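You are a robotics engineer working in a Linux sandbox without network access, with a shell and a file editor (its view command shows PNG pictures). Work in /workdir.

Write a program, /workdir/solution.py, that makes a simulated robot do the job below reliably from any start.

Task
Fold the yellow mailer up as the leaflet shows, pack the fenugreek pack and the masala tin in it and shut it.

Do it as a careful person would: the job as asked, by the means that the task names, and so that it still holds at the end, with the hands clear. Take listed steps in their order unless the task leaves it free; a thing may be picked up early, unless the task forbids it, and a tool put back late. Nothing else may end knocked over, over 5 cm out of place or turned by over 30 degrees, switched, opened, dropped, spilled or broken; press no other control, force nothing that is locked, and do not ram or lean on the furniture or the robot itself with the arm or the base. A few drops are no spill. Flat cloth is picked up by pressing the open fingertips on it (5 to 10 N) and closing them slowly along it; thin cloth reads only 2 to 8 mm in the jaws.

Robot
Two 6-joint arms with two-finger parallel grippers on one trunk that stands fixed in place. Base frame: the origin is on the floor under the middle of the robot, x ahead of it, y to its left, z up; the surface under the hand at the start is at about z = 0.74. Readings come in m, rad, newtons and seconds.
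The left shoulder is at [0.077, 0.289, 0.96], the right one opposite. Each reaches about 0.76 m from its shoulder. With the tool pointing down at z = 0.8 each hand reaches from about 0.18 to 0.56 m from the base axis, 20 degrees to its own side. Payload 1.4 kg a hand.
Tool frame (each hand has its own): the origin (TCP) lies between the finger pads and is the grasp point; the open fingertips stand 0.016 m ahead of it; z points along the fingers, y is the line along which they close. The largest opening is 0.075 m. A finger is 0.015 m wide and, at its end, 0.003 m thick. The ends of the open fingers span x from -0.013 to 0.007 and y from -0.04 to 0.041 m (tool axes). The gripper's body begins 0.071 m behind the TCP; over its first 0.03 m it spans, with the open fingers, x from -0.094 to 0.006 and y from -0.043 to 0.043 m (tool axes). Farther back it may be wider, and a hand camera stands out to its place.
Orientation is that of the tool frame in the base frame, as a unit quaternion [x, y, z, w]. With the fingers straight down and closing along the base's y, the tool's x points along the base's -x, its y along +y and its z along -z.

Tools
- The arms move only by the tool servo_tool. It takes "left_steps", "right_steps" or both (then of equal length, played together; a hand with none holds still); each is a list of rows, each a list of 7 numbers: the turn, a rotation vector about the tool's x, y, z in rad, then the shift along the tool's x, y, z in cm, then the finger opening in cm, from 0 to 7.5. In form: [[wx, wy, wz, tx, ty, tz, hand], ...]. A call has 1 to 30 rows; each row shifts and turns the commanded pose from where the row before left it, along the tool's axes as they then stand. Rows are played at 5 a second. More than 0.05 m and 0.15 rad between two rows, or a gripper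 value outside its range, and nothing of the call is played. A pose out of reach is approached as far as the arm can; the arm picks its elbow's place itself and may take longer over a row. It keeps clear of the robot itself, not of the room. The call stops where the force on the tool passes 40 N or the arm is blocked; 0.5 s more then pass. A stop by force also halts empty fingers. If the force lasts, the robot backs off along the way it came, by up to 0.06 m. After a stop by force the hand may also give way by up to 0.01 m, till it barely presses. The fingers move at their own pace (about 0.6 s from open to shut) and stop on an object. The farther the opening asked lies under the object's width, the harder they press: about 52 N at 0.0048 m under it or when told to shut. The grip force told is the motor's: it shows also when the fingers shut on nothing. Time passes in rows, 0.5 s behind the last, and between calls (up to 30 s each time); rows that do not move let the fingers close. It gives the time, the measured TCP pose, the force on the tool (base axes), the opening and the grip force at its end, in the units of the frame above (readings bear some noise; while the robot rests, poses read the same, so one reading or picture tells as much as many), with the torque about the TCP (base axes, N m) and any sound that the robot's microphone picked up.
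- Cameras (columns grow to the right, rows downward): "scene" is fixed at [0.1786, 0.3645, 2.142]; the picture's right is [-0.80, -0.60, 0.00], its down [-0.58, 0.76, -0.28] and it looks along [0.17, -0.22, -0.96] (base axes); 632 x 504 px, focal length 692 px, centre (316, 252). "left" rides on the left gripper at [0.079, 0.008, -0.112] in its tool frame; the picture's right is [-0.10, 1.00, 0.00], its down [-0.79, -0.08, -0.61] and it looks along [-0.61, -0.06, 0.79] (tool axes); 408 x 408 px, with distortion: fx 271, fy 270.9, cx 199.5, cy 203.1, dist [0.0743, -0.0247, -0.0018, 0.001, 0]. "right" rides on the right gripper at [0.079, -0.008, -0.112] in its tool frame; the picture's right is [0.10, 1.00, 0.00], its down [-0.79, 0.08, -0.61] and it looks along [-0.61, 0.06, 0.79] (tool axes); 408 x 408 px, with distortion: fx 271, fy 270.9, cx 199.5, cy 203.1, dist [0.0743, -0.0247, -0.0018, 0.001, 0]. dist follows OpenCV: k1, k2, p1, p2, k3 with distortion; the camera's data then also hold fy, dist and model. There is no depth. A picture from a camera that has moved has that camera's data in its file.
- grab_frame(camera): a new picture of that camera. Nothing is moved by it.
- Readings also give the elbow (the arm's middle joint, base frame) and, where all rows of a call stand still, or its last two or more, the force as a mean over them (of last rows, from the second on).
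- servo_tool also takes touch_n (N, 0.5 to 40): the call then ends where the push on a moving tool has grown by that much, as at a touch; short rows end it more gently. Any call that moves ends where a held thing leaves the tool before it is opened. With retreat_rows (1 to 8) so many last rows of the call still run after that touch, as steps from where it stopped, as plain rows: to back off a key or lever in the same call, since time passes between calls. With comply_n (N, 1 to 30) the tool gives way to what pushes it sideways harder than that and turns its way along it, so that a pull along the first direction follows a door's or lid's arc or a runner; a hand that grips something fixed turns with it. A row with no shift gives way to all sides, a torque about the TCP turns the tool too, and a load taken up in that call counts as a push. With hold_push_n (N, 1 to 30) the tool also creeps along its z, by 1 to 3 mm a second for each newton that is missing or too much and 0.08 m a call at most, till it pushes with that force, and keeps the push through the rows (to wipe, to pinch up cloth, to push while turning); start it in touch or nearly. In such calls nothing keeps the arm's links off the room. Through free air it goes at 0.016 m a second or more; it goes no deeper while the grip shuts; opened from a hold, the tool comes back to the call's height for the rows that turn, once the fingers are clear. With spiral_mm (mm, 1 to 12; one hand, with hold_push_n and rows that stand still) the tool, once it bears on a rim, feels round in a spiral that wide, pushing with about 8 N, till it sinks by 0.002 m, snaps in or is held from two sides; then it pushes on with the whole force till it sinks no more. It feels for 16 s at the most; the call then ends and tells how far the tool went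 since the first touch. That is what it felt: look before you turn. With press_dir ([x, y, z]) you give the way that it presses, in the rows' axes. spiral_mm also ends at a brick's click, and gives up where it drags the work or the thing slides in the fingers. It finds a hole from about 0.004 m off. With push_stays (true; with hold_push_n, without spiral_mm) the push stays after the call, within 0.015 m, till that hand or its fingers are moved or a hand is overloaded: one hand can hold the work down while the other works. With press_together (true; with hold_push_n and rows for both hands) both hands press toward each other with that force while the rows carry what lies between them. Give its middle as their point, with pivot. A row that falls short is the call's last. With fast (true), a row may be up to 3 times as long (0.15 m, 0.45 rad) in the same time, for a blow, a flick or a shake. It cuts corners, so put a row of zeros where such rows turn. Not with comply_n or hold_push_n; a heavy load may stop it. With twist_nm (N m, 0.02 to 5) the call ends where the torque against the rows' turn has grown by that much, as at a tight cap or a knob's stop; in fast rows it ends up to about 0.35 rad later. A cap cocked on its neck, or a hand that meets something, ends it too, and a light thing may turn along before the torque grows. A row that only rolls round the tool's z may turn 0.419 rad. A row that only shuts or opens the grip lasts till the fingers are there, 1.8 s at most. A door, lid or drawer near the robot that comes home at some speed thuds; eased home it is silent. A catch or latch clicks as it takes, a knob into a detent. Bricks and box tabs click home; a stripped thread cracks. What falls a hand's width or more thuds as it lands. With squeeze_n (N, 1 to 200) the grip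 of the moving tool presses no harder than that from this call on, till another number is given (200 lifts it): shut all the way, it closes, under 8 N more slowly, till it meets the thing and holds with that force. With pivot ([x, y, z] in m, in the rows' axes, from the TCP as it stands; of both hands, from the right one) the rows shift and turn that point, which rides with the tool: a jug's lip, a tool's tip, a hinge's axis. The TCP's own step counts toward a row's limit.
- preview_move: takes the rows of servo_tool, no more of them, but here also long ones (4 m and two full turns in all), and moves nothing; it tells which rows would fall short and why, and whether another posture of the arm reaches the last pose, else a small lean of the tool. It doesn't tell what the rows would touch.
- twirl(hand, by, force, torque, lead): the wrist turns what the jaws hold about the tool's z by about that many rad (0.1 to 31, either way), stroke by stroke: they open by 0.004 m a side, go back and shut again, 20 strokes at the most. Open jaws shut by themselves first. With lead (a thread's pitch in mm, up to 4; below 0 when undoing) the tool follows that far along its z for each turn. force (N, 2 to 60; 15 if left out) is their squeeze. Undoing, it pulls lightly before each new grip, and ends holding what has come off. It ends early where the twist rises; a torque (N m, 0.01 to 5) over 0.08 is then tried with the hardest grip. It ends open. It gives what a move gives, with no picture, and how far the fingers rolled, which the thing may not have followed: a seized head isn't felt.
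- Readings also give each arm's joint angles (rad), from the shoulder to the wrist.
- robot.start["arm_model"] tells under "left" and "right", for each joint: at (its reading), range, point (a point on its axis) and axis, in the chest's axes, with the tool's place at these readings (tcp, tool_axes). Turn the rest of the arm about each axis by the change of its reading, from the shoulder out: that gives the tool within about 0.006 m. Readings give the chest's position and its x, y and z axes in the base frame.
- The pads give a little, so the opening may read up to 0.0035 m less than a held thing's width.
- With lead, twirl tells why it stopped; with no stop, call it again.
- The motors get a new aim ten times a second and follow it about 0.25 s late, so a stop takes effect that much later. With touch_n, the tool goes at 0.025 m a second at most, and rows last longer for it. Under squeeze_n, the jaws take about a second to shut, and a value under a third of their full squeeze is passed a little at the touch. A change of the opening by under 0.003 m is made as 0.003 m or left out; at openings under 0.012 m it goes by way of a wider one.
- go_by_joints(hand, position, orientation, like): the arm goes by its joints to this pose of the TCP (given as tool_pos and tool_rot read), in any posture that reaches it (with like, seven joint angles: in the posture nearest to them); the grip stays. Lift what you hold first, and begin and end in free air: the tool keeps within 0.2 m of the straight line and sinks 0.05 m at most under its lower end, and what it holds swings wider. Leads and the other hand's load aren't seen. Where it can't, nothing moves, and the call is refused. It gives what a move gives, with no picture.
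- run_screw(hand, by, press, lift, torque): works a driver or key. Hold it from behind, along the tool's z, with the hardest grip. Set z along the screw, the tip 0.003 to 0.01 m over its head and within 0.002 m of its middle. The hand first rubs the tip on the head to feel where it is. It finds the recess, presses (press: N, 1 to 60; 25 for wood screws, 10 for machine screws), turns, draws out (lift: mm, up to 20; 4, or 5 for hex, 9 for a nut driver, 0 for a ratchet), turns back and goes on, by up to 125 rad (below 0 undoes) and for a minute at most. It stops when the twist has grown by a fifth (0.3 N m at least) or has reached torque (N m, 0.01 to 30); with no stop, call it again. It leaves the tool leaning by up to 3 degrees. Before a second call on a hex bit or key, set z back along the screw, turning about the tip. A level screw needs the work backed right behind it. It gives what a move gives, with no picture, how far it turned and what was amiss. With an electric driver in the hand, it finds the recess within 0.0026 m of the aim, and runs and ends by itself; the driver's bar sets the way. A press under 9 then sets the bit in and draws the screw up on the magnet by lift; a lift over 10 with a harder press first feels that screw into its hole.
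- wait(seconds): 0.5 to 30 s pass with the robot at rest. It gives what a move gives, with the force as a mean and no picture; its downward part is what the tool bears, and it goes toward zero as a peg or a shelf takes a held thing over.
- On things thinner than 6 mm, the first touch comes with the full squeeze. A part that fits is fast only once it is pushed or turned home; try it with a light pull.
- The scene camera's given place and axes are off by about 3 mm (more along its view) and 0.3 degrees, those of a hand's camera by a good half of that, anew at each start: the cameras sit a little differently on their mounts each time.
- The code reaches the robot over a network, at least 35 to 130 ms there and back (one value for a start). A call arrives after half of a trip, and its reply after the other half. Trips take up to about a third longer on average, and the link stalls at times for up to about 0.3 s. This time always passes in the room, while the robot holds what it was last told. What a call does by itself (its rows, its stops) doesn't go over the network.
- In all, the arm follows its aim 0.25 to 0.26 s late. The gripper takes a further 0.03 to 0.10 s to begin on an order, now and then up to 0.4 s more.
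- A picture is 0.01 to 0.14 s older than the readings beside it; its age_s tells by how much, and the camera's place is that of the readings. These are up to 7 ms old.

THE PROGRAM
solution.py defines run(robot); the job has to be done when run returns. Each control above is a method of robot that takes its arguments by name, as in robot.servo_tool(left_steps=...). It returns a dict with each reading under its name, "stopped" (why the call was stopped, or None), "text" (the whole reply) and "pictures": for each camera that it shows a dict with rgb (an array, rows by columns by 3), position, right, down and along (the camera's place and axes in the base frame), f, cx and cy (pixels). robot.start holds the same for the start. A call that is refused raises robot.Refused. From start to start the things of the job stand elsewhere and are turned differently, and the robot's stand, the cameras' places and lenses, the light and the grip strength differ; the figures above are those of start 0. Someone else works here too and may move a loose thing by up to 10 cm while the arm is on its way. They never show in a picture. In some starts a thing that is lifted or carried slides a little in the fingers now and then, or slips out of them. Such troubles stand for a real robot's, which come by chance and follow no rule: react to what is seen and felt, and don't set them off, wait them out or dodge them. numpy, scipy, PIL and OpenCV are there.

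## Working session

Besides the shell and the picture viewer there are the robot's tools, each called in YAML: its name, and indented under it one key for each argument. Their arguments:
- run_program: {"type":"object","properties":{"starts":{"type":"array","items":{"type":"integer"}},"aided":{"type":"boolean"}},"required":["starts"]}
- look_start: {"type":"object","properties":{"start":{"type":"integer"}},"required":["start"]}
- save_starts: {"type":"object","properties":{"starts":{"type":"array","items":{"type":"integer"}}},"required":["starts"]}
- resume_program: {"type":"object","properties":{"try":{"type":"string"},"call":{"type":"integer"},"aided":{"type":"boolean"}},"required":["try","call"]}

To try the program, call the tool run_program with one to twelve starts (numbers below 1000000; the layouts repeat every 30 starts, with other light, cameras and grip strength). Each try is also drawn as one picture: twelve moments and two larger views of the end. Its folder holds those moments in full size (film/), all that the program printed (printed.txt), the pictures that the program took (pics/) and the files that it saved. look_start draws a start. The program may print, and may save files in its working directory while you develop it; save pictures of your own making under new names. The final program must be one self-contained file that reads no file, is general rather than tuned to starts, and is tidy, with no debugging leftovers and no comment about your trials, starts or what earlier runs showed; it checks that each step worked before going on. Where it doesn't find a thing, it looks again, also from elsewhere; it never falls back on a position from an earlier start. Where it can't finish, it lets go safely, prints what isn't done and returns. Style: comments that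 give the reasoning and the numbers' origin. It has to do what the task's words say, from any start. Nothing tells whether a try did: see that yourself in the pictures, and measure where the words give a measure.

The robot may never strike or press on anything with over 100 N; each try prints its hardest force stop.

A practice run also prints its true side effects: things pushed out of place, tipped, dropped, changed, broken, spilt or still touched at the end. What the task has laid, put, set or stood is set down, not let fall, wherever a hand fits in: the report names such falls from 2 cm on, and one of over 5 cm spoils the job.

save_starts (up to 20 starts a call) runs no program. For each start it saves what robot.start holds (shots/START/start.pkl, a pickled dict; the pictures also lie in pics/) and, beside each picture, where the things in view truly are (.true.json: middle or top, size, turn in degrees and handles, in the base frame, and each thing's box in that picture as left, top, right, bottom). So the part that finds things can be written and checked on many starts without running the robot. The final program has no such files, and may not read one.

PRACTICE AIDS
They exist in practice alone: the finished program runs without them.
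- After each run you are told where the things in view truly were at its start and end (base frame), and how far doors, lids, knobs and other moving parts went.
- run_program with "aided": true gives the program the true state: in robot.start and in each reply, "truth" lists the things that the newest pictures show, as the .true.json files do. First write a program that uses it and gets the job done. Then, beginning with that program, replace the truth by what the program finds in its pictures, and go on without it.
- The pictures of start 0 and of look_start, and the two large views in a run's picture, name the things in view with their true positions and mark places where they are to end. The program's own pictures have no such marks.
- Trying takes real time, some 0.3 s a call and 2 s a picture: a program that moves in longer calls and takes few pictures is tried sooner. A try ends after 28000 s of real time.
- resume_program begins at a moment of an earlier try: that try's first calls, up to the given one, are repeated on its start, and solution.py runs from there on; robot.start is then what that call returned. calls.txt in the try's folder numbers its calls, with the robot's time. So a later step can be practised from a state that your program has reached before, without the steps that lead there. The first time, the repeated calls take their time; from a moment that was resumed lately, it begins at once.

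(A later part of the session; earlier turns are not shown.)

run_program:
  starts: [150,151,152,153,154,155,156,157,158,159,160,161]
  aided: false

```text
start 150: the program ran to its end; ended at 1462 s after 768 calls; force stops 1, the hardest at 40 N; side effects: none; picture: runs/114_start150/film.png
truly, at the start (base frame, m): yellow mailer middle [0.398, 0.166, 0.741], turned -63.0 degrees; fenugreek pack middle [0.499, -0.221, 0.758], turned -40.0 degrees; yellow mailer inside top [0.402, 0.168, 0.743], turned -63.0 degrees; masala tin middle [0.438, -0.294, 0.758], turned -40.0 degrees; yellow mailer front wall middle [0.316, 0.124, 0.741], turned to 0.0 degrees (shut 90.0, open 0.0); yellow mailer right front ear middle [0.374, 0.011, 0.741], turned to -0.0 degrees (shut 90.0, open 0.0); yellow mailer left front ear middle [0.259, 0.238, 0.741], turned to -0.0 degrees (shut 90.0, open 0.0); yellow mailer right outer wall middle [0.459, 0.046, 0.741], turned to 0.0 degrees (shut 90.0, open 0.0); yellow mailer left outer wall middle [0.337, 0.287, 0.741], turned to 0.0 degrees (shut 90.0, open 0.0); yellow mailer right wall top middle [0.475, 0.015, 0.741], turned to 0.0 degrees (shut 90.0, open 0.0); yellow mailer back wall middle [0.482, 0.208, 0.741], turned to -0.0 degrees (shut 90.0, open 0.0); yellow mailer left wall top middle [0.322, 0.318, 0.741], turned to 0.0 degrees (shut 90.0, open 0.0); yellow mailer right inner wall middle [0.491, -0.016, 0.741], turned to 0.0 degrees (shut 90.0, open 0.0); yellow mailer right back ear middle [0.538, 0.094, 0.741], turned to 0.0 degrees (shut 90.0, open 0.0); yellow mailer left back ear middle [0.423, 0.321, 0.741], turned to 0.0 degrees (shut 90.0, open 0.0); yellow mailer left inner wall middle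 [0.306, 0.348, 0.741], turned to 0.0 degrees (shut 90.0, open 0.0)
truly, at the end (base frame, m): yellow mailer left front ear middle [0.501, 0.163, 0.772], turned to 89.5 degrees (shut 90.0, open 0.0); yellow mailer right wall top middle [0.379, 0.0, 0.805], turned to 85.9 degrees (shut 90.0, open 0.0); yellow mailer left wall top middle [0.525, 0.138, 0.804], turned to 90.6 degrees (shut 90.0, open 0.0); yellow mailer front wall middle [0.409, 0.114, 0.773], turned to 89.3 degrees (shut 90.0, open 0.0); yellow mailer tuck flap middle [0.411, 0.112, 0.772], turned to 88.5 degrees (shut 90.0, open 0.0); yellow mailer left lid wing middle [0.518, 0.132, 0.779], turned to 91.8 degrees (shut 90.0, open 0.0); yellow mailer left outer wall middle [0.527, 0.14, 0.773], turned to 89.6 degrees (shut 90.0, open 0.0); yellow mailer left inner wall middle [0.522, 0.135, 0.773], turned to 88.8 degrees (shut 90.0, open 0.0); yellow mailer right lid wing middle [0.385, 0.005, 0.779], turned to 89.1 degrees (shut 90.0, open 0.0); yellow mailer right outer wall middle [0.377, -0.002, 0.773], turned to 89.6 degrees (shut 90.0, open 0.0); yellow mailer right inner wall middle [0.382, 0.002, 0.774], turned to 93.4 degrees (shut 90.0, open 0.0); yellow mailer lid middle [0.452, 0.069, 0.802], turned to 91.1 degrees (shut 90.0, open 0.0); yellow mailer back wall middle [0.494, 0.025, 0.773], turned to 91.1 degrees (shut 90.0, open 0.0); bamboo board middle [0.468, -0.258, 0.744], turned -40.0 degrees
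truly, parts that move: yellow mailer front wall turns from 90 (shut) to 0 (open) degrees: 0 at the start, 0 to 139.2 on the way, 89.3 at the end; yellow mailer right front ear turns from 90 (shut) to 0 (open) degrees: -0 at the start, -6.7 to 136.7 on the way, 89.5 at the end; yellow mailer left front ear turns from 90 (shut) to 0 (open) degrees: -0 at the start, -6.7 to 140.9 on the way, 89.5 at the end; yellow mailer right outer wall turns from 90 (shut) to 0 (open) degrees: 0 at the start, 0 to 90.4 on the way, 89.6 at the end; yellow mailer left outer wall turns from 90 (shut) to 0 (open) degrees: 0 at the start, 0 to 90.4 on the way, 89.6 at the end; yellow mailer right wall top turns from 90 (shut) to 0 (open) degrees: 0 at the start, 0 to 98.1 on the way, 85.9 at the end; yellow mailer back wall turns from 90 (shut) to 0 (open) degrees: -0 at the start, -5.5 to 144.7 on the way, 91.1 at the end; yellow mailer left wall top turns from 90 (shut) to 0 (open) degrees: 0 at the start, 0 to 98 on the way, 90.6 at the end
Step: lift the back wall
Broken off: the jaws got no hold
Step: lift the back wall, once more
Step: lift the front wall
Step: lift the lid
Step: stand the back wall up
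Step: fold the left front ear in
Step: fold the left back ear in
Step: fold the right front ear in
Step: fold the right back ear in
Step: raise the right wall
Step: raise the left wall
Step: lock the right wall
Step: lock the left wall
Step: pack the fenugreek pack
Step: pack the masala tin
Step: fold the right wing
Step: fold the left wing
Step: bend the flap
Step: shut the lid
The mailer is folded, packed and shut.

start 151: the program ran to its end; ended at 1436 s after 735 calls; force stops 0; side effects: none; picture: runs/114_start151/film.png
truly, at the start (base frame, m): yellow mailer middle [0.367, 0.189, 0.741], turned -80.0 degrees; fenugreek pack middle [0.497, -0.226, 0.758], turned 131.0 degrees; yellow mailer inside top [0.371, 0.19, 0.743], turned -80.0 degrees; masala tin middle [0.567, -0.164, 0.758], turned 131.0 degrees; yellow mailer front wall middle [0.276, 0.172, 0.741], turned to 0.0 degrees (shut 90.0, open 0.0); yellow mailer left outer wall middle [0.343, 0.322, 0.741], turned to 0.0 degrees (shut 90.0, open 0.0); yellow mailer left front ear middle [0.254, 0.298, 0.741], turned to -0.0 degrees (shut 90.0, open 0.0); yellow mailer back wall middle [0.459, 0.206, 0.741], turned to -0.0 degrees (shut 90.0, open 0.0); yellow mailer left wall top middle [0.337, 0.356, 0.741], turned to 0.0 degrees (shut 90.0, open 0.0); yellow mailer left back ear middle [0.434, 0.331, 0.741], turned to 0.0 degrees (shut 90.0, open 0.0); yellow mailer right outer wall middle [0.391, 0.056, 0.741], turned to 0.0 degrees (shut 90.0, open 0.0); yellow mailer right front ear middle [0.3, 0.047, 0.741], turned to -0.0 degrees (shut 90.0, open 0.0); yellow mailer left inner wall middle [0.33, 0.39, 0.741], turned to 0.0 degrees (shut 90.0, open 0.0); yellow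 mailer right back ear middle [0.48, 0.08, 0.741], turned to 0.0 degrees (shut 90.0, open 0.0); yellow mailer right wall top middle [0.398, 0.022, 0.741], turned to 0.0 degrees (shut 90.0, open 0.0); yellow mailer lid middle [0.549, 0.222, 0.741], turned to -0.0 degrees (shut 90.0, open 0.0)
truly, at the end (base frame, m): yellow mailer front wall middle [0.399, 0.356, 0.773], turned to 89.2 degrees (shut 90.0, open 0.0); yellow mailer tuck flap middle [0.401, 0.354, 0.772], turned to 88.6 degrees (shut 90.0, open 0.0); yellow mailer lid middle [0.442, 0.311, 0.802], turned to 91.0 degrees (shut 90.0, open 0.0); yellow mailer right wall top middle [0.369, 0.242, 0.804], turned to 93.4 degrees (shut 90.0, open 0.0); yellow mailer left wall top middle [0.514, 0.381, 0.805], turned to 80.9 degrees (shut 90.0, open 0.0); yellow mailer right lid wing middle [0.376, 0.248, 0.779], turned to 91.8 degrees (shut 90.0, open 0.0); yellow mailer right inner wall middle [0.372, 0.245, 0.773], turned to 85.9 degrees (shut 90.0, open 0.0); yellow mailer right outer wall middle [0.367, 0.24, 0.773], turned to 89.6 degrees (shut 90.0, open 0.0); yellow mailer left inner wall middle [0.511, 0.378, 0.775], turned to 98.3 degrees (shut 90.0, open 0.0); yellow mailer left outer wall middle [0.516, 0.383, 0.773], turned to 89.6 degrees (shut 90.0, open 0.0); yellow mailer back wall middle [0.484, 0.267, 0.773], turned to 91.2 degrees (shut 90.0, open 0.0); bamboo board middle [0.532, -0.195, 0.744], turned 131.0 degrees; mailer leaflet middle [0.785, 0.202, 0.873], turned -86.0 degrees
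truly, parts that move: yellow mailer front wall turns from 90 (shut) to 0 (open) degrees: 0 at the start, 0 to 139 on the way, 89.2 at the end; yellow mailer left outer wall turns from 90 (shut) to 0 (open) degrees: 0 at the start, 0 to 90.4 on the way, 89.6 at the end; yellow mailer left front ear turns from 90 (shut) to 0 (open) degrees: -0 at the start, -6.4 to 142.7 on the way, 89.5 at the end; yellow mailer back wall turns from 90 (shut) to 0 (open) degrees: -0 at the start, -0 to 143.9 on the way, 91.2 at the end; yellow mailer left wall top turns from 90 (shut) to 0 (open) degrees: 0 at the start, -0.1 to 95.3 on the way, 80.9 at the end; yellow mailer left back ear turns from 90 (shut) to 0 (open) degrees: 0 at the start, -17.4 to 137.9 on the way, 89.5 at the end; yellow mailer right outer wall turns from 90 (shut) to 0 (open) degrees: 0 at the start, -0.7 to 90.4 on the way, 89.6 at the end; yellow mailer right front ear turns from 90 (shut) to 0 (open) degrees: -0 at the start, -6.4 to 144.9 on the way, 89.5 at the end
Step: lift the back wall
Step: lift the front wall
Step: stand the front wall up
Step: lift the lid
Step: stand the back wall up
Step: fold the left front ear in
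Step: fold the left back ear in
Step: fold the right front ear in
Step: fold the right back ear in
Step: raise the right wall
Step: raise the left wall
Step: lock the right wall
Step: lock the left wall
Broken off: the left arm was stopped: out of reach
Step: pack the fenugreek pack
Step: pack the masala tin
Step: fold the right wing
Step: fold the left wing
Step: bend the flap
Step: shut the lid
The mailer is folded, packed and shut.

start 152: the program ran to its end; ended at 1494 s after 789 calls; force stops 0; side effects: none; picture: runs/114_start152/film.png
truly, at the start (base frame, m): yellow mailer middle [0.307, 0.238, 0.741], turned -115.0 degrees; fenugreek pack middle [0.392, -0.155, 0.758], turned 115.0 degrees; yellow mailer inside top [0.311, 0.236, 0.743], turned -115.0 degrees; masala tin middle [0.477, -0.115, 0.758], turned 115.0 degrees; yellow mailer front wall middle [0.223, 0.277, 0.741], turned to 0.0 degrees (shut 90.0, open 0.0); yellow mailer back wall middle [0.392, 0.198, 0.741], turned to -0.0 degrees (shut 90.0, open 0.0); yellow mailer left outer wall middle [0.364, 0.36, 0.741], turned to 0.0 degrees (shut 90.0, open 0.0); yellow t-shirt middle [0.533, -0.39, 0.772], its own corners (two of the hem, then the upper outer ends) [[0.454, -0.395, 0.741], [0.526, -0.387, 0.741], [0.582, -0.489, 0.741], [0.478, -0.313, 0.741]], the middle of its top edge [0.617, -0.414, 0.745], 21% lying open; yellow mailer left front ear middle [0.278, 0.392, 0.741], turned to -0.0 degrees (shut 90.0, open 0.0); yellow mailer left back ear middle [0.444, 0.315, 0.741], turned to 0.0 degrees (shut 90.0, open 0.0); yellow mailer right outer wall middle [0.25, 0.116, 0.741], turned to 0.0 degrees (shut 90.0, open 0.0); yellow mailer left wall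 top middle [0.379, 0.392, 0.741], turned to 0.0 degrees (shut 90.0, open 0.0); yellow mailer right front ear middle [0.17, 0.161, 0.741], turned to -0.0 degrees (shut 90.0, open 0.0); yellow mailer right back ear middle [0.336, 0.084, 0.741], turned to 0.0 degrees (shut 90.0, open 0.0); yellow mailer right wall top middle [0.235, 0.084, 0.741], turned to 0.0 degrees (shut 90.0, open 0.0); yellow mailer lid middle [0.474, 0.16, 0.741], turned to -0.0 degrees (shut 90.0, open 0.0)
truly, at the end (base frame, m): bamboo board middle [0.434, -0.135, 0.744], turned 115.0 degrees; yellow mailer left wall top middle [0.36, 0.239, 0.805], turned to 86.4 degrees (shut 90.0, open 0.0); yellow mailer right wall top middle [0.473, 0.073, 0.805], turned to 87.0 degrees (shut 90.0, open 0.0); yellow mailer right outer wall middle [0.475, 0.071, 0.773], turned to 89.6 degrees (shut 90.0, open 0.0); yellow mailer right inner wall middle [0.471, 0.077, 0.774], turned to 92.4 degrees (shut 90.0, open 0.0); yellow mailer right lid wing middle [0.468, 0.082, 0.779], turned to 93.1 degrees (shut 90.0, open 0.0); yellow mailer left lid wing middle [0.365, 0.233, 0.779], turned to 89.1 degrees (shut 90.0, open 0.0); yellow mailer left outer wall middle [0.358, 0.242, 0.773], turned to 89.6 degrees (shut 90.0, open 0.0); yellow mailer left inner wall middle [0.362, 0.236, 0.774], turned to 93.0 degrees (shut 90.0, open 0.0); yellow mailer lid middle [0.417, 0.156, 0.802], turned to 91.3 degrees (shut 90.0, open 0.0); yellow mailer front wall middle [0.365, 0.121, 0.773], turned to 89.3 degrees (shut 90.0, open 0.0); yellow mailer tuck flap middle [0.368, 0.123, 0.772], turned to 88.3 degrees (shut 90.0, open 0.0); yellow mailer back wall middle [0.467, 0.191, 0.773], turned to 90.9 degrees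 (shut 90.0, open 0.0); yellow t-shirt middle [0.533, -0.39, 0.772], its own corners (two of the hem, then the upper outer ends) [[0.454, -0.395, 0.741], [0.526, -0.387, 0.741], [0.582, -0.489, 0.741], [0.478, -0.313, 0.741]], the middle of its top edge [0.617, -0.414, 0.745], 21% lying open; mailer leaflet middle [0.738, 0.295, 0.873], turned -96.0 degrees
truly, parts that move: yellow mailer front wall turns from 90 (shut) to 0 (open) degrees: 0 at the start, 0 to 139.4 on the way, 89.3 at the end; yellow mailer back wall turns from 90 (shut) to 0 (open) degrees: -0 at the start, -0 to 146.6 on the way, 90.9 at the end; yellow mailer left outer wall turns from 90 (shut) to 0 (open) degrees: 0 at the start, -0.5 to 90.4 on the way, 89.6 at the end; yellow mailer left front ear turns from 90 (shut) to 0 (open) degrees: -0 at the start, -6.7 to 147.6 on the way, 89.5 at the end; yellow mailer left back ear turns from 90 (shut) to 0 (open) degrees: 0 at the start, -24.5 to 138.6 on the way, 89.5 at the end; yellow mailer right outer wall turns from 90 (shut) to 0 (open) degrees: 0 at the start, 0 to 90.4 on the way, 89.6 at the end; yellow mailer left wall top turns from 90 (shut) to 0 (open) degrees: 0 at the start, 0 to 93.8 on the way, 86.4 at the end; yellow mailer right front ear turns from 90 (shut) to 0 (open) degrees: -0 at the start, -6.7 to 144.1 on the way, 89.5 at the end
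Step: lift the back wall
Step: lift the front wall
Step: lift the front wall, once more
Step: lift the front wall, once more
Step: lift the front wall, once more
Step: stand the front wall up
Step: lift the lid
Step: stand the back wall up
Step: fold the left front ear in
Step: fold the left back ear in
Step: fold the right front ear in
Step: fold the right back ear in
Step: fold the right back ear in, once more
Step: raise the right wall
Step: raise the left wall
Step: lock the right wall
Step: lock the left wall
Step: pack the fenugreek pack
Step: pack the masala tin
Step: fold the right wing
Step: fold the left wing
Step: bend the flap
Step: shut the lid
The mailer is folded, packed and shut.

start 153: the program ran to its end; ended at 1420 s after 716 calls; force stops 1, the hardest at 40 N; side effects: none; picture: runs/114_start153/film.png
truly, at the start (base frame, m): yellow mailer middle [0.4, 0.069, 0.741], turned -68.0 degrees; fenugreek pack middle [0.519, -0.301, 0.758], turned 84.0 degrees; yellow mailer inside top [0.404, 0.071, 0.743], turned -68.0 degrees; masala tin middle [0.612, -0.311, 0.758], turned 84.0 degrees; yellow mailer left inner wall middle [0.324, 0.259, 0.741], turned to 0.0 degrees (shut 90.0, open 0.0); yellow mailer left wall top middle [0.336, 0.227, 0.741], turned to 0.0 degrees (shut 90.0, open 0.0); yellow mailer left outer wall middle [0.349, 0.195, 0.741], turned to 0.0 degrees (shut 90.0, open 0.0); yellow mailer left back ear middle [0.437, 0.222, 0.741], turned to 0.0 degrees (shut 90.0, open 0.0); yellow mailer left front ear middle [0.267, 0.153, 0.741], turned to -0.0 degrees (shut 90.0, open 0.0); yellow mailer left lid wing middle [0.529, 0.246, 0.741], turned to 0.0 degrees (shut 90.0, open 0.0); yellow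 mailer back wall middle [0.486, 0.104, 0.741], turned to -0.0 degrees (shut 90.0, open 0.0); blue napkin middle [0.642, 0.618, 0.765], its own corners [[0.6, 0.626, 0.741], [0.638, 0.728, 0.741], [0.592, 0.637, 0.789], [0.707, 0.494, 0.743]], 21% lying open; yellow mailer front wall middle [0.314, 0.035, 0.741], turned to 0.0 degrees (shut 90.0, open 0.0)
truly, at the end (base frame, m): yellow mailer right wall top middle [0.353, 0.002, 0.805], turned to 85.9 degrees (shut 90.0, open 0.0); yellow mailer left front ear middle [0.469, 0.169, 0.772], turned to 89.5 degrees (shut 90.0, open 0.0); yellow mailer right lid wing middle [0.36, 0.009, 0.779], turned to 93.2 degrees (shut 90.0, open 0.0); yellow mailer front wall middle [0.379, 0.117, 0.773], turned to 89.3 degrees (shut 90.0, open 0.0); yellow mailer left wall top middle [0.494, 0.145, 0.804], turned to 94.0 degrees (shut 90.0, open 0.0); yellow mailer right outer wall middle [0.351, 0.0, 0.773], turned to 89.6 degrees (shut 90.0, open 0.0); yellow mailer right inner wall middle [0.356, 0.005, 0.774], turned to 93.4 degrees (shut 90.0, open 0.0); yellow mailer tuck flap middle [0.381, 0.115, 0.772], turned to 88.4 degrees (shut 90.0, open 0.0); yellow mailer left lid wing middle [0.488, 0.139, 0.779], turned to 89.5 degrees (shut 90.0, open 0.0); yellow mailer left outer wall middle [0.496, 0.147, 0.773], turned to 89.6 degrees (shut 90.0, open 0.0); yellow mailer left inner wall middle [0.491, 0.142, 0.773], turned to 85.4 degrees (shut 90.0, open 0.0); yellow mailer back wall middle [0.467, 0.031, 0.773], turned to 91.1 degrees (shut 90.0, open 0.0); yellow mailer lid middle [0.424, 0.073, 0.802], turned to 91.2 degrees (shut 90.0, open 0.0); bamboo board middle [0.566, -0.306, 0.744], turned 84.0 degrees; blue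 napkin middle [0.642, 0.618, 0.765], its own corners [[0.6, 0.626, 0.741], [0.638, 0.728, 0.741], [0.592, 0.637, 0.789], [0.707, 0.494, 0.743]], 21% lying open
truly, parts that move: yellow mailer left inner wall turns from 90 (shut) to 0 (open) degrees: 0 at the start, 0 to 109 on the way, 85.4 at the end; yellow mailer left wall top turns from 90 (shut) to 0 (open) degrees: 0 at the start, -0.2 to 98.1 on the way, 94 at the end; yellow mailer left outer wall turns from 90 (shut) to 0 (open) degrees: 0 at the start, -1.8 to 90.4 on the way, 89.6 at the end; yellow mailer left back ear turns from 90 (shut) to 0 (open) degrees: 0 at the start, -21.2 to 136.2 on the way, 89.5 at the end; yellow mailer left front ear turns from 90 (shut) to 0 (open) degrees: -0 at the start, -6.7 to 147.8 on the way, 89.5 at the end; yellow mailer left lid wing turns from 90 (shut) to 0 (open) degrees: 0 at the start, -6.3 to 156.3 on the way, 89.5 at the end; yellow mailer back wall turns from 90 (shut) to 0 (open) degrees: -0 at the start, -0 to 145.4 on the way, 91.1 at the end; yellow mailer front wall turns from 90 (shut) to 0 (open) degrees: 0 at the start, 0 to 139.2 on the way, 89.3 at the end
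Step: lift the back wall
Step: lift the front wall
Step: lift the lid
Step: stand the back wall up
Step: fold the left front ear in
Step: fold the left back ear in
Step: fold the right front ear in
Step: fold the right back ear in
Step: raise the right wall
Step: raise the left wall
Step: lock the right wall
Step: lock the left wall
Step: pack the fenugreek pack
Step: pack the masala tin
Broken off: the right arm was stopped: stopped in row 7 (right hand): the held thing left the tool; the commanded pose is now the measured one
Step: pack the masala tin, once more
Step: fold the right wing
Step: fold the left wing
Step: bend the flap
Step: shut the lid
The mailer is folded, packed and shut.

start 154: the program ran to its end; ended at 1533 s after 782 calls; force stops 0; side effects: none; picture: runs/114_start154/film.png
truly, at the start (base frame, m): yellow mailer middle [0.461, 0.095, 0.741], turned -77.0 degrees; fenugreek pack middle [0.5, -0.307, 0.758], turned -87.0 degrees; yellow mailer inside top [0.465, 0.096, 0.743], turned -77.0 degrees; masala tin middle [0.406, -0.312, 0.758], turned -87.0 degrees; yellow mailer left inner wall middle [0.417, 0.294, 0.741], turned to 0.0 degrees (shut 90.0, open 0.0); yellow mailer left wall top middle [0.424, 0.261, 0.741], turned to 0.0 degrees (shut 90.0, open 0.0); yellow mailer left front ear middle [0.344, 0.2, 0.741], turned to -0.0 degrees (shut 90.0, open 0.0); yellow mailer left outer wall middle [0.432, 0.227, 0.741], turned to 0.0 degrees (shut 90.0, open 0.0); bamboo board middle [0.453, -0.309, 0.744], turned -87.0 degrees; yellow mailer left back ear middle [0.523, 0.239, 0.741], turned to 0.0 degrees (shut 90.0, open 0.0); yellow t-shirt middle [0.683, -0.541, 0.772], its own corners (two of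 the hem, then the upper outer ends) [[0.604, -0.545, 0.741], [0.676, -0.537, 0.741], [0.732, -0.639, 0.741], [0.628, -0.464, 0.741]], the middle of its top edge [0.767, -0.564, 0.745], 21% lying open; yellow mailer front wall middle [0.371, 0.075, 0.741], turned to 0.0 degrees (shut 90.0, open 0.0)
truly, at the end (base frame, m): yellow mailer middle [0.427, 0.07, 0.741], turned -136.0 degrees; yellow mailer left front ear middle [0.474, 0.165, 0.772], turned to 89.5 degrees (shut 90.0, open 0.0); yellow mailer left wall top middle [0.499, 0.14, 0.805], turned to 84.8 degrees (shut 90.0, open 0.0); yellow mailer left lid wing middle [0.492, 0.133, 0.779], turned to 93.2 degrees (shut 90.0, open 0.0); yellow mailer left outer wall middle [0.501, 0.142, 0.773], turned to 89.6 degrees (shut 90.0, open 0.0); yellow mailer left inner wall middle [0.496, 0.137, 0.774], turned to 94.5 degrees (shut 90.0, open 0.0); yellow mailer front wall middle [0.384, 0.114, 0.773], turned to 89.2 degrees (shut 90.0, open 0.0); yellow mailer tuck flap middle [0.386, 0.112, 0.772], turned to 88.6 degrees (shut 90.0, open 0.0); yellow mailer lid middle [0.427, 0.07, 0.802], turned to 91.0 degrees (shut 90.0, open 0.0); yellow mailer right wall top middle [0.356, 0.0, 0.805], turned to 81.3 degrees (shut 90.0, open 0.0); bamboo board middle [0.453, -0.309, 0.744], turned -87.0 degrees; yellow mailer right lid wing middle [0.362, 0.005, 0.779], turned to 90.4 degrees (shut 90.0, open 0.0); yellow mailer back wall middle [0.47, 0.026, 0.773], turned to 91.2 degrees (shut 90.0, open 0.0); yellow mailer right outer wall middle [0.353, -0.003, 0.773], turned to 89.6 degrees (shut 90.0, open 0.0); yellow mailer right inner wall middle [0.358, 0.002, 0.775], turned to 98.0 degrees (shut 90.0, open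 0.0)
truly, parts that move: yellow mailer left inner wall turns from 90 (shut) to 0 (open) degrees: 0 at the start, -0.2 to 108.8 on the way, 94.5 at the end; yellow mailer left wall top turns from 90 (shut) to 0 (open) degrees: 0 at the start, -0.1 to 98.3 on the way, 84.8 at the end; yellow mailer left front ear turns from 90 (shut) to 0 (open) degrees: -0 at the start, -7.5 to 146.2 on the way, 89.5 at the end; yellow mailer left outer wall turns from 90 (shut) to 0 (open) degrees: 0 at the start, 0 to 90.4 on the way, 89.6 at the end; yellow mailer left back ear turns from 90 (shut) to 0 (open) degrees: 0 at the start, -19 to 141.2 on the way, 89.5 at the end; yellow mailer front wall turns from 90 (shut) to 0 (open) degrees: 0 at the start, 0 to 139.9 on the way, 89.2 at the end; yellow mailer right front ear turns from 90 (shut) to 0 (open) degrees: -0 at the start, -7.5 to 140.8 on the way, 89.5 at the end; yellow mailer right outer wall turns from 90 (shut) to 0 (open) degrees: 0 at the start, 0 to 90.4 on the way, 89.6 at the end
Step: lift the back wall
Broken off: the jaws got no hold
Step: lift the back wall, once more
Step: lift the front wall
Step: stand the front wall up
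Step: lift the lid
Step: stand the back wall up
Step: fold the left front ear in
Step: fold the left back ear in
Step: fold the right front ear in
Step: fold the right back ear in
Step: fold the right back ear in, once more
Step: raise the right wall
Step: raise the left wall
Step: lock the right wall
Step: lock the left wall
Step: pack the fenugreek pack
Step: pack the masala tin
Step: fold the right wing
Step: fold the left wing
Step: bend the flap
Step: shut the lid
The mailer is folded, packed and shut.

start 155: the program ran to its end; ended at 1396 s after 702 calls; force stops 0; side effects: none; picture: runs/114_start155/film.png
truly, at the start (base frame, m): yellow mailer middle [0.369, 0.042, 0.741], turned -112.0 degrees; fenugreek pack middle [0.512, -0.346, 0.758], turned -109.0 degrees; yellow mailer inside top [0.373, 0.04, 0.743], turned -112.0 degrees; masala tin middle [0.423, -0.316, 0.758], turned -109.0 degrees; yellow mailer front wall middle [0.283, 0.076, 0.741], turned to 0.0 degrees (shut 90.0, open 0.0); yellow mailer right front ear middle [0.237, -0.043, 0.741], turned to -0.0 degrees (shut 90.0, open 0.0); yellow mailer right outer wall middle [0.32, -0.084, 0.741], turned to 0.0 degrees (shut 90.0, open 0.0); yellow mailer right wall top middle [0.307, -0.116, 0.741], turned to 0.0 degrees (shut 90.0, open 0.0); yellow mailer left front ear middle [0.331, 0.194, 0.741], turned to -0.0 degrees (shut 90.0, open 0.0); yellow mailer right inner wall middle [0.294, -0.148, 0.741], turned to 0.0 degrees (shut 90.0, open 0.0); yellow mailer back wall middle [0.456, 0.008, 0.741], turned to -0.0 degrees (shut 90.0, open 0.0); yellow mailer right back ear middle [0.408, -0.11, 0.741], turned to 0.0 degrees (shut 90.0, open 0.0); yellow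 mailer left outer wall middle [0.419, 0.167, 0.741], turned to 0.0 degrees (shut 90.0, open 0.0); yellow mailer left wall top middle [0.432, 0.2, 0.741], turned to 0.0 degrees (shut 90.0, open 0.0); yellow mailer left back ear middle [0.502, 0.126, 0.741], turned to 0.0 degrees (shut 90.0, open 0.0); yellow mailer left inner wall middle [0.445, 0.232, 0.741], turned to 0.0 degrees (shut 90.0, open 0.0)
truly, at the end (base frame, m): yellow mailer left wall top middle [0.356, 0.235, 0.805], turned to 88.0 degrees (shut 90.0, open 0.0); yellow mailer right wall top middle [0.47, 0.07, 0.805], turned to 85.8 degrees (shut 90.0, open 0.0); yellow mailer left lid wing middle [0.361, 0.227, 0.779], turned to 91.3 degrees (shut 90.0, open 0.0); yellow mailer left outer wall middle [0.354, 0.237, 0.773], turned to 89.6 degrees (shut 90.0, open 0.0); yellow mailer left inner wall middle [0.358, 0.231, 0.774], turned to 91.4 degrees (shut 90.0, open 0.0); yellow mailer right outer wall middle [0.472, 0.067, 0.773], turned to 89.6 degrees (shut 90.0, open 0.0); yellow mailer right lid wing middle [0.466, 0.076, 0.779], turned to 89.1 degrees (shut 90.0, open 0.0); yellow mailer right inner wall middle [0.468, 0.073, 0.774], turned to 93.6 degrees (shut 90.0, open 0.0); yellow mailer lid middle [0.413, 0.152, 0.802], turned to 91.0 degrees (shut 90.0, open 0.0); yellow mailer front wall middle [0.362, 0.117, 0.773], turned to 89.2 degrees (shut 90.0, open 0.0); yellow mailer tuck flap middle [0.365, 0.119, 0.772], turned to 88.6 degrees (shut 90.0, open 0.0); yellow mailer back wall middle [0.463, 0.187, 0.773], turned to 91.2 degrees (shut 90.0, open 0.0); bamboo board middle [0.467, -0.331, 0.744], turned -109.0 degrees
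truly, parts that move: yellow mailer front wall turns from 90 (shut) to 0 (open) degrees: 0 at the start, 0 to 138.5 on the way, 89.2 at the end; yellow mailer right front ear turns from 90 (shut) to 0 (open) degrees: -0 at the start, -5.6 to 138.3 on the way, 89.5 at the end; yellow mailer right outer wall turns from 90 (shut) to 0 (open) degrees: 0 at the start, 0 to 90.4 on the way, 89.6 at the end; yellow mailer right wall top turns from 90 (shut) to 0 (open) degrees: 0 at the start, 0 to 98.3 on the way, 85.8 at the end; yellow mailer left front ear turns from 90 (shut) to 0 (open) degrees: -0 at the start, -5.6 to 145.1 on the way, 89.5 at the end; yellow mailer right inner wall turns from 90 (shut) to 0 (open) degrees: 0 at the start, 0 to 111.4 on the way, 93.6 at the end; yellow mailer back wall turns from 90 (shut) to 0 (open) degrees: -0 at the start, -0 to 145.1 on the way, 91.2 at the end; yellow mailer right back ear turns from 90 (shut) to 0 (open) degrees: 0 at the start, -20.5 to 143.3 on the way, 89.5 at the end
Step: lift the back wall
Step: lift the front wall
Step: stand the front wall up
Step: lift the lid
Step: stand the back wall up
Step: fold the left front ear in
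Step: fold the left back ear in
Step: fold the right front ear in
Step: fold the right back ear in
Step: raise the right wall
Step: raise the left wall
Step: raise the left wall, once more
Step: lock the right wall
Step: lock the left wall
Step: pack the fenugreek pack
Step: pack the masala tin
Step: fold the right wing
Step: fold the left wing
Step: bend the flap
Step: shut the lid
The mailer is folded, packed and shut.

start 156: the program ran to its end; ended at 1280 s after 647 calls; force stops 0; side effects: none; picture: runs/114_start156/film.png
truly, at the start (base frame, m): yellow mailer middle [0.447, 0.14, 0.741], turned -123.0 degrees; fenugreek pack middle [0.542, -0.228, 0.758], turned -63.0 degrees; yellow mailer inside top [0.45, 0.138, 0.743], turned -123.0 degrees; masala tin middle [0.458, -0.271, 0.758], turned -63.0 degrees; yellow mailer right front ear middle [0.301, 0.083, 0.741], turned to -0.0 degrees (shut 90.0, open 0.0); yellow mailer right outer wall middle [0.374, 0.026, 0.741], turned to 0.0 degrees (shut 90.0, open 0.0); yellow mailer front wall middle [0.369, 0.19, 0.741], turned to 0.0 degrees (shut 90.0, open 0.0); yellow mailer right wall top middle [0.355, -0.003, 0.741], turned to 0.0 degrees (shut 90.0, open 0.0); yellow mailer right inner wall middle [0.336, -0.032, 0.741], turned to 0.0 degrees (shut 90.0, open 0.0); yellow mailer right back ear middle [0.455, -0.017, 0.741], turned to 0.0 degrees (shut 90.0, open 0.0); yellow mailer back wall middle [0.525, 0.089, 0.741], turned to -0.0 degrees (shut 90.0, open 0.0); yellow mailer left front ear middle [0.439, 0.296, 0.741], turned to -0.0 degrees (shut 90.0, open 0.0); yellow mailer left outer wall middle [0.52, 0.253, 0.741], turned to 0.0 degrees (shut 90.0, open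 0.0); yellow mailer right lid wing middle [0.54, -0.058, 0.741], turned to 0.0 degrees (shut 90.0, open 0.0); yellow mailer left wall top middle [0.539, 0.282, 0.741], turned to 0.0 degrees (shut 90.0, open 0.0); yellow mailer lid middle [0.602, 0.04, 0.741], turned to -0.0 degrees (shut 90.0, open 0.0)
truly, at the end (base frame, m): yellow mailer middle [0.463, 0.315, 0.741], turned -139.0 degrees; yellow mailer front wall middle [0.423, 0.362, 0.773], turned to 89.2 degrees (shut 90.0, open 0.0); yellow mailer tuck flap middle [0.425, 0.359, 0.772], turned to 88.6 degrees (shut 90.0, open 0.0); yellow mailer right front ear middle [0.365, 0.275, 0.772], turned to 89.5 degrees (shut 90.0, open 0.0); yellow mailer right wall top middle [0.388, 0.249, 0.805], turned to 88.8 degrees (shut 90.0, open 0.0); yellow mailer lid middle [0.464, 0.315, 0.802], turned to 91.0 degrees (shut 90.0, open 0.0); yellow mailer right lid wing middle [0.394, 0.254, 0.779], turned to 89.1 degrees (shut 90.0, open 0.0); yellow mailer right inner wall middle [0.39, 0.252, 0.774], turned to 90.5 degrees (shut 90.0, open 0.0); yellow mailer right outer wall middle [0.385, 0.247, 0.773], turned to 89.6 degrees (shut 90.0, open 0.0); yellow mailer left wall top middle [0.539, 0.38, 0.804], turned to 91.8 degrees (shut 90.0, open 0.0); yellow mailer left lid wing middle [0.533, 0.375, 0.779], turned to 89.4 degrees (shut 90.0, open 0.0); yellow mailer left inner wall middle [0.536, 0.378, 0.773], turned to 87.6 degrees (shut 90.0, open 0.0); yellow mailer back wall middle [0.503, 0.269, 0.773], turned to 91.2 degrees (shut 90.0, open 0.0); yellow mailer left outer wall middle [0.542, 0.383, 0.773], turned to 89.6 degrees (shut 90.0, open 0.0); bamboo board middle [0.5, -0.249, 0.744], turned -63.0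 degrees; mailer leaflet middle [0.851, 0.108, 0.873], turned -102.0 degrees
truly, parts that move: yellow mailer right front ear turns from 90 (shut) to 0 (open) degrees: -0 at the start, -5.4 to 138 on the way, 89.5 at the end; yellow mailer right outer wall turns from 90 (shut) to 0 (open) degrees: 0 at the start, 0 to 90.4 on the way, 89.6 at the end; yellow mailer front wall turns from 90 (shut) to 0 (open) degrees: 0 at the start, 0 to 138.4 on the way, 89.2 at the end; yellow mailer right wall top turns from 90 (shut) to 0 (open) degrees: 0 at the start, 0 to 95.3 on the way, 88.8 at the end; yellow mailer right inner wall turns from 90 (shut) to 0 (open) degrees: 0 at the start, -0.1 to 109.2 on the way, 90.5 at the end; yellow mailer right back ear turns from 90 (shut) to 0 (open) degrees: 0 at the start, -20.4 to 141.4 on the way, 89.5 at the end; yellow mailer back wall turns from 90 (shut) to 0 (open) degrees: -0 at the start, -0 to 145 on the way, 91.2 at the end; yellow mailer left front ear turns from 90 (shut) to 0 (open) degrees: -0 at the start, -5.4 to 143.3 on the way, 89.5 at the end
Step: lift the back wall
Step: lift the front wall
Step: lift the lid
Step: stand the back wall up
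Step: fold the left front ear in
Step: fold the left back ear in
Step: fold the right front ear in
Step: fold the right back ear in
Step: raise the right wall
Step: raise the left wall
Step: lock the right wall
Step: lock the left wall
Step: pack the fenugreek pack
Step: pack the masala tin
Step: fold the right wing
Step: fold the left wing
Step: bend the flap
Step: shut the lid
The mailer is folded, packed and shut.

start 157: the program ran to its end; ended at 1393 s after 753 calls; force stops 0; side effects: none; picture: runs/114_start157/film.png
truly, at the start (base frame, m): yellow mailer middle [0.386, 0.103, 0.742], turned -111.0 degrees; fenugreek pack middle [0.363, -0.203, 0.758], turned 52.0 degrees; yellow mailer inside top [0.39, 0.102, 0.743], turned -111.0 degrees; masala tin middle [0.437, -0.261, 0.758], turned 52.0 degrees; yellow mailer front wall middle [0.299, 0.136, 0.742], turned to -0.0 degrees (shut 90.0, open 0.0); yellow mailer right front ear middle [0.255, 0.017, 0.742], turned to -0.0 degrees (shut 90.0, open 0.0); yellow mailer right outer wall middle [0.338, -0.023, 0.742], turned to -0.0 degrees (shut 90.0, open 0.0); yellow mailer left front ear middle [0.345, 0.255, 0.742], turned to -0.0 degrees (shut 90.0, open 0.0); yellow mailer right wall top middle [0.325, -0.056, 0.742], turned to 0.0 degrees (shut 90.0, open 0.0); yellow mailer right inner wall middle [0.313, -0.088, 0.742], turned to 0.0 degrees (shut 90.0, open 0.0); yellow mailer left outer wall middle [0.434, 0.229, 0.742], turned to -0.0 degrees (shut 90.0, open 0.0); yellow mailer back wall middle [0.473, 0.07, 0.742], turned to -0.0 degrees (shut 90.0, open 0.0); yellow mailer right back ear middle [0.426, -0.049, 0.742], turned to -0.0 degrees (shut 90.0,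 open 0.0); yellow mailer left wall top middle [0.446, 0.262, 0.742], turned to 0.0 degrees (shut 90.0, open 0.0); bamboo board middle [0.4, -0.232, 0.744], turned 52.0 degrees; yellow mailer left back ear middle [0.517, 0.19, 0.742], turned to 0.0 degrees (shut 90.0, open 0.0)
truly, at the end (base frame, m): yellow mailer front wall middle [0.39, 0.374, 0.773], turned to 89.2 degrees (shut 90.0, open 0.0); yellow mailer tuck flap middle [0.392, 0.372, 0.772], turned to 88.6 degrees (shut 90.0, open 0.0); yellow mailer lid middle [0.434, 0.329, 0.802], turned to 91.0 degrees (shut 90.0, open 0.0); yellow mailer right wall top middle [0.362, 0.26, 0.805], turned to 82.9 degrees (shut 90.0, open 0.0); yellow mailer left wall top middle [0.505, 0.399, 0.805], turned to 84.3 degrees (shut 90.0, open 0.0); yellow mailer right lid wing middle [0.368, 0.265, 0.779], turned to 90.3 degrees (shut 90.0, open 0.0); yellow mailer right inner wall middle [0.364, 0.262, 0.774], turned to 96.4 degrees (shut 90.0, open 0.0); yellow mailer right outer wall middle [0.359, 0.257, 0.773], turned to 89.6 degrees (shut 90.0, open 0.0); yellow mailer left inner wall middle [0.503, 0.397, 0.774], turned to 95.0 degrees (shut 90.0, open 0.0); yellow mailer left outer wall middle [0.508, 0.402, 0.773], turned to 89.6 degrees (shut 90.0, open 0.0); yellow mailer back wall middle [0.476, 0.286, 0.773], turned to 91.2 degrees (shut 90.0, open 0.0); bamboo board middle [0.402, -0.233, 0.744], turned 52.0 degrees; mailer leaflet middle [0.863, 0.054, 0.873], turned -106.0 degrees; blue napkin middle [0.642, 0.668, 0.765], its own corners [[0.6, 0.676, 0.741], [0.638, 0.778, 0.741], [0.592, 0.687, 0.789], [0.707, 0.544, 0.743]], 21% lying open
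truly, parts that move: yellow mailer front wall turns from 90 (shut) to 0 (open) degrees: -0 at the start, -0 to 139.8 on the way, 89.2 at the end; yellow mailer right front ear turns from 90 (shut) to 0 (open) degrees: -0 at the start, -7.4 to 137 on the way, 89.5 at the end; yellow mailer right outer wall turns from 90 (shut) to 0 (open) degrees: -0 at the start, -1.2 to 90.4 on the way, 89.6 at the end; yellow mailer left front ear turns from 90 (shut) to 0 (open) degrees: -0 at the start, -7.4 to 138.1 on the way, 89.5 at the end; yellow mailer right wall top turns from 90 (shut) to 0 (open) degrees: 0 at the start, 0 to 98.2 on the way, 82.9 at the end; yellow mailer right inner wall turns from 90 (shut) to 0 (open) degrees: 0 at the start, -0.1 to 108.6 on the way, 96.4 at the end; yellow mailer left outer wall turns from 90 (shut) to 0 (open) degrees: -0 at the start, -0 to 90.4 on the way, 89.6 at the end; yellow mailer back wall turns from 90 (shut) to 0 (open) degrees: -0 at the start, -0 to 148.1 on the way, 91.2 at the end
Step: lift the back wall
Step: lift the front wall
Step: lift the front wall, once more
Step: stand the front wall up
Step: lift the lid
Step: stand the back wall up
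Step: fold the left front ear in
Step: fold the left back ear in
Step: fold the right front ear in
Step: fold the right back ear in
Step: raise the right wall
Step: raise the left wall
Step: lock the right wall
Step: lock the left wall
Step: pack the fenugreek pack
Step: pack the masala tin
Step: fold the right wing
Step: fold the left wing
Step: bend the flap
Step: shut the lid
The mailer is folded, packed and shut.

start 158: the program ran to its end; ended at 1475 s after 776 calls; force stops 0; side effects: none; picture: runs/114_start158/film.png
truly, at the start (base frame, m): yellow mailer middle [0.437, 0.281, 0.741], turned -67.0 degrees; fenugreek pack middle [0.509, -0.112, 0.758], turned -37.0 degrees; yellow mailer inside top [0.44, 0.283, 0.743], turned -67.0 degrees; masala tin middle [0.452, -0.187, 0.758], turned -37.0 degrees; yellow mailer left inner wall middle [0.358, 0.47, 0.741], turned to 0.0 degrees (shut 90.0, open 0.0); yellow mailer left front ear middle [0.303, 0.364, 0.741], turned to -0.0 degrees (shut 90.0, open 0.0); yellow mailer left wall top middle [0.371, 0.438, 0.741], turned to 0.0 degrees (shut 90.0, open 0.0); yellow mailer left outer wall middle [0.385, 0.406, 0.741], turned to 0.0 degrees (shut 90.0, open 0.0); yellow mailer left back ear middle [0.472, 0.434, 0.741], turned to 0.0 degrees (shut 90.0, open 0.0); yellow t-shirt middle [0.633, -0.391, 0.772], its own corners (two of the hem, then the upper outer ends) [[0.554, -0.395, 0.741], [0.626, -0.387, 0.741], [0.682, -0.489, 0.741], [0.578, -0.314, 0.741]], the middle of its top edge [0.717, -0.414, 0.745], 21% lying open; bamboo board middle [0.48, -0.149, 0.744], turned -37.0 degrees; yellow mailer front wall middle [0.351, 0.246, 0.741], turned to 0.0 degrees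 (shut 90.0, open 0.0); yellow mailer left lid wing middle [0.563, 0.459, 0.741], turned to 0.0 degrees (shut 90.0, open 0.0); yellow mailer back wall middle [0.523, 0.317, 0.741], turned to -0.0 degrees (shut 90.0, open 0.0)
truly, at the end (base frame, m): yellow mailer middle [0.402, 0.313, 0.741], turned -137.0 degrees; yellow mailer front wall middle [0.36, 0.358, 0.773], turned to 89.2 degrees (shut 90.0, open 0.0); yellow mailer tuck flap middle [0.362, 0.356, 0.772], turned to 88.6 degrees (shut 90.0, open 0.0); yellow mailer lid middle [0.402, 0.313, 0.802], turned to 91.0 degrees (shut 90.0, open 0.0); yellow mailer right wall top middle [0.329, 0.244, 0.805], turned to 81.6 degrees (shut 90.0, open 0.0); yellow mailer left wall top middle [0.475, 0.381, 0.804], turned to 91.7 degrees (shut 90.0, open 0.0); yellow mailer right lid wing middle [0.335, 0.25, 0.779], turned to 90.7 degrees (shut 90.0, open 0.0); yellow mailer left lid wing middle [0.469, 0.375, 0.779], turned to 90.7 degrees (shut 90.0, open 0.0); yellow mailer right inner wall middle [0.332, 0.247, 0.774], turned to 97.7 degrees (shut 90.0, open 0.0); yellow mailer right outer wall middle [0.326, 0.242, 0.773], turned to 89.6 degrees (shut 90.0, open 0.0); bamboo board middle [0.48, -0.149, 0.744], turned -37.0 degrees; yellow mailer left inner wall middle [0.472, 0.379, 0.773], turned to 87.6 degrees (shut 90.0, open 0.0); yellow mailer left outer wall middle [0.478, 0.383, 0.773], turned to 89.6 degrees (shut 90.0, open 0.0); yellow mailer back wall middle [0.443, 0.268, 0.773], turned to 91.2 degrees (shut 90.0, open 0.0); mailer leaflet middle [0.846, 0.149, 0.873], turned -101.0 degrees
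truly, parts that move: yellow mailer left inner wall turns from 90 (shut) to 0 (open) degrees: 0 at the start, -0.1 to 107.8 on the way, 87.6 at the end; yellow mailer left front ear turns from 90 (shut) to 0 (open) degrees: -0 at the start, -5.6 to 145.6 on the way, 89.5 at the end; yellow mailer left wall top turns from 90 (shut) to 0 (open) degrees: 0 at the start, 0 to 98.2 on the way, 91.7 at the end; yellow mailer left outer wall turns from 90 (shut) to 0 (open) degrees: 0 at the start, 0 to 90.4 on the way, 89.6 at the end; yellow mailer left back ear turns from 90 (shut) to 0 (open) degrees: 0 at the start, -18.3 to 139.8 on the way, 89.5 at the end; yellow mailer front wall turns from 90 (shut) to 0 (open) degrees: 0 at the start, 0 to 138.5 on the way, 89.2 at the end; yellow mailer left lid wing turns from 90 (shut) to 0 (open) degrees: 0 at the start, -6.9 to 157.7 on the way, 90.7 at the end; yellow mailer back wall turns from 90 (shut) to 0 (open) degrees: -0 at the start, -0 to 144.1 on the way, 91.2 at the end
Step: lift the back wall
Step: lift the front wall
Step: stand the front wall up
Step: lift the lid
Step: stand the back wall up
Step: fold the left front ear in
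Step: fold the left back ear in
Step: fold the right front ear in
Step: fold the right back ear in
Step: fold the right back ear in, once more
Step: raise the right wall
Step: raise the left wall
Step: lock the right wall
Step: lock the left wall
Step: pack the fenugreek pack
Step: pack the masala tin
Step: fold the right wing
Step: fold the left wing
Step: bend the flap
Step: shut the lid
The mailer is folded, packed and shut.

start 159: the program ran to its end; ended at 1357 s after 725 calls; force stops 1, the hardest at 40 N; side effects: none; picture: runs/114_start159/film.png
truly, at the start (base frame, m): yellow mailer middle [0.345, 0.129, 0.741], turned -127.0 degrees; fenugreek pack middle [0.378, -0.214, 0.758], turned 109.0 degrees; yellow mailer inside top [0.348, 0.127, 0.743], turned -127.0 degrees; masala tin middle [0.467, -0.184, 0.758], turned 109.0 degrees; yellow mailer front wall middle [0.271, 0.185, 0.741], turned to 0.0 degrees (shut 90.0, open 0.0); yellow mailer right outer wall middle [0.264, 0.021, 0.741], turned to 0.0 degrees (shut 90.0, open 0.0); yellow mailer back wall middle [0.42, 0.074, 0.741], turned to -0.0 degrees (shut 90.0, open 0.0); yellow mailer right front ear middle [0.195, 0.082, 0.741], turned to -0.0 degrees (shut 90.0, open 0.0); yellow mailer right wall top middle [0.244, -0.007, 0.741], turned to 0.0 degrees (shut 90.0, open 0.0); yellow mailer right back ear middle [0.343, -0.028, 0.741], turned to 0.0 degrees (shut 90.0, open 0.0); yellow mailer left outer wall middle [0.426, 0.238, 0.741], turned to 0.0 degrees (shut 90.0, open 0.0); yellow mailer left front ear middle [0.348, 0.286, 0.741], turned to -0.0 degrees (shut 90.0, open 0.0); yellow mailer right inner wall middle [0.223, -0.034, 0.741], turned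 to 0.0 degrees (shut 90.0, open 0.0); yellow mailer left back ear middle [0.495, 0.177, 0.741], turned to 0.0 degrees (shut 90.0, open 0.0); yellow mailer left wall top middle [0.447, 0.266, 0.741], turned to 0.0 degrees (shut 90.0, open 0.0); yellow mailer lid middle [0.493, 0.019, 0.741], turned to -0.0 degrees (shut 90.0, open 0.0)
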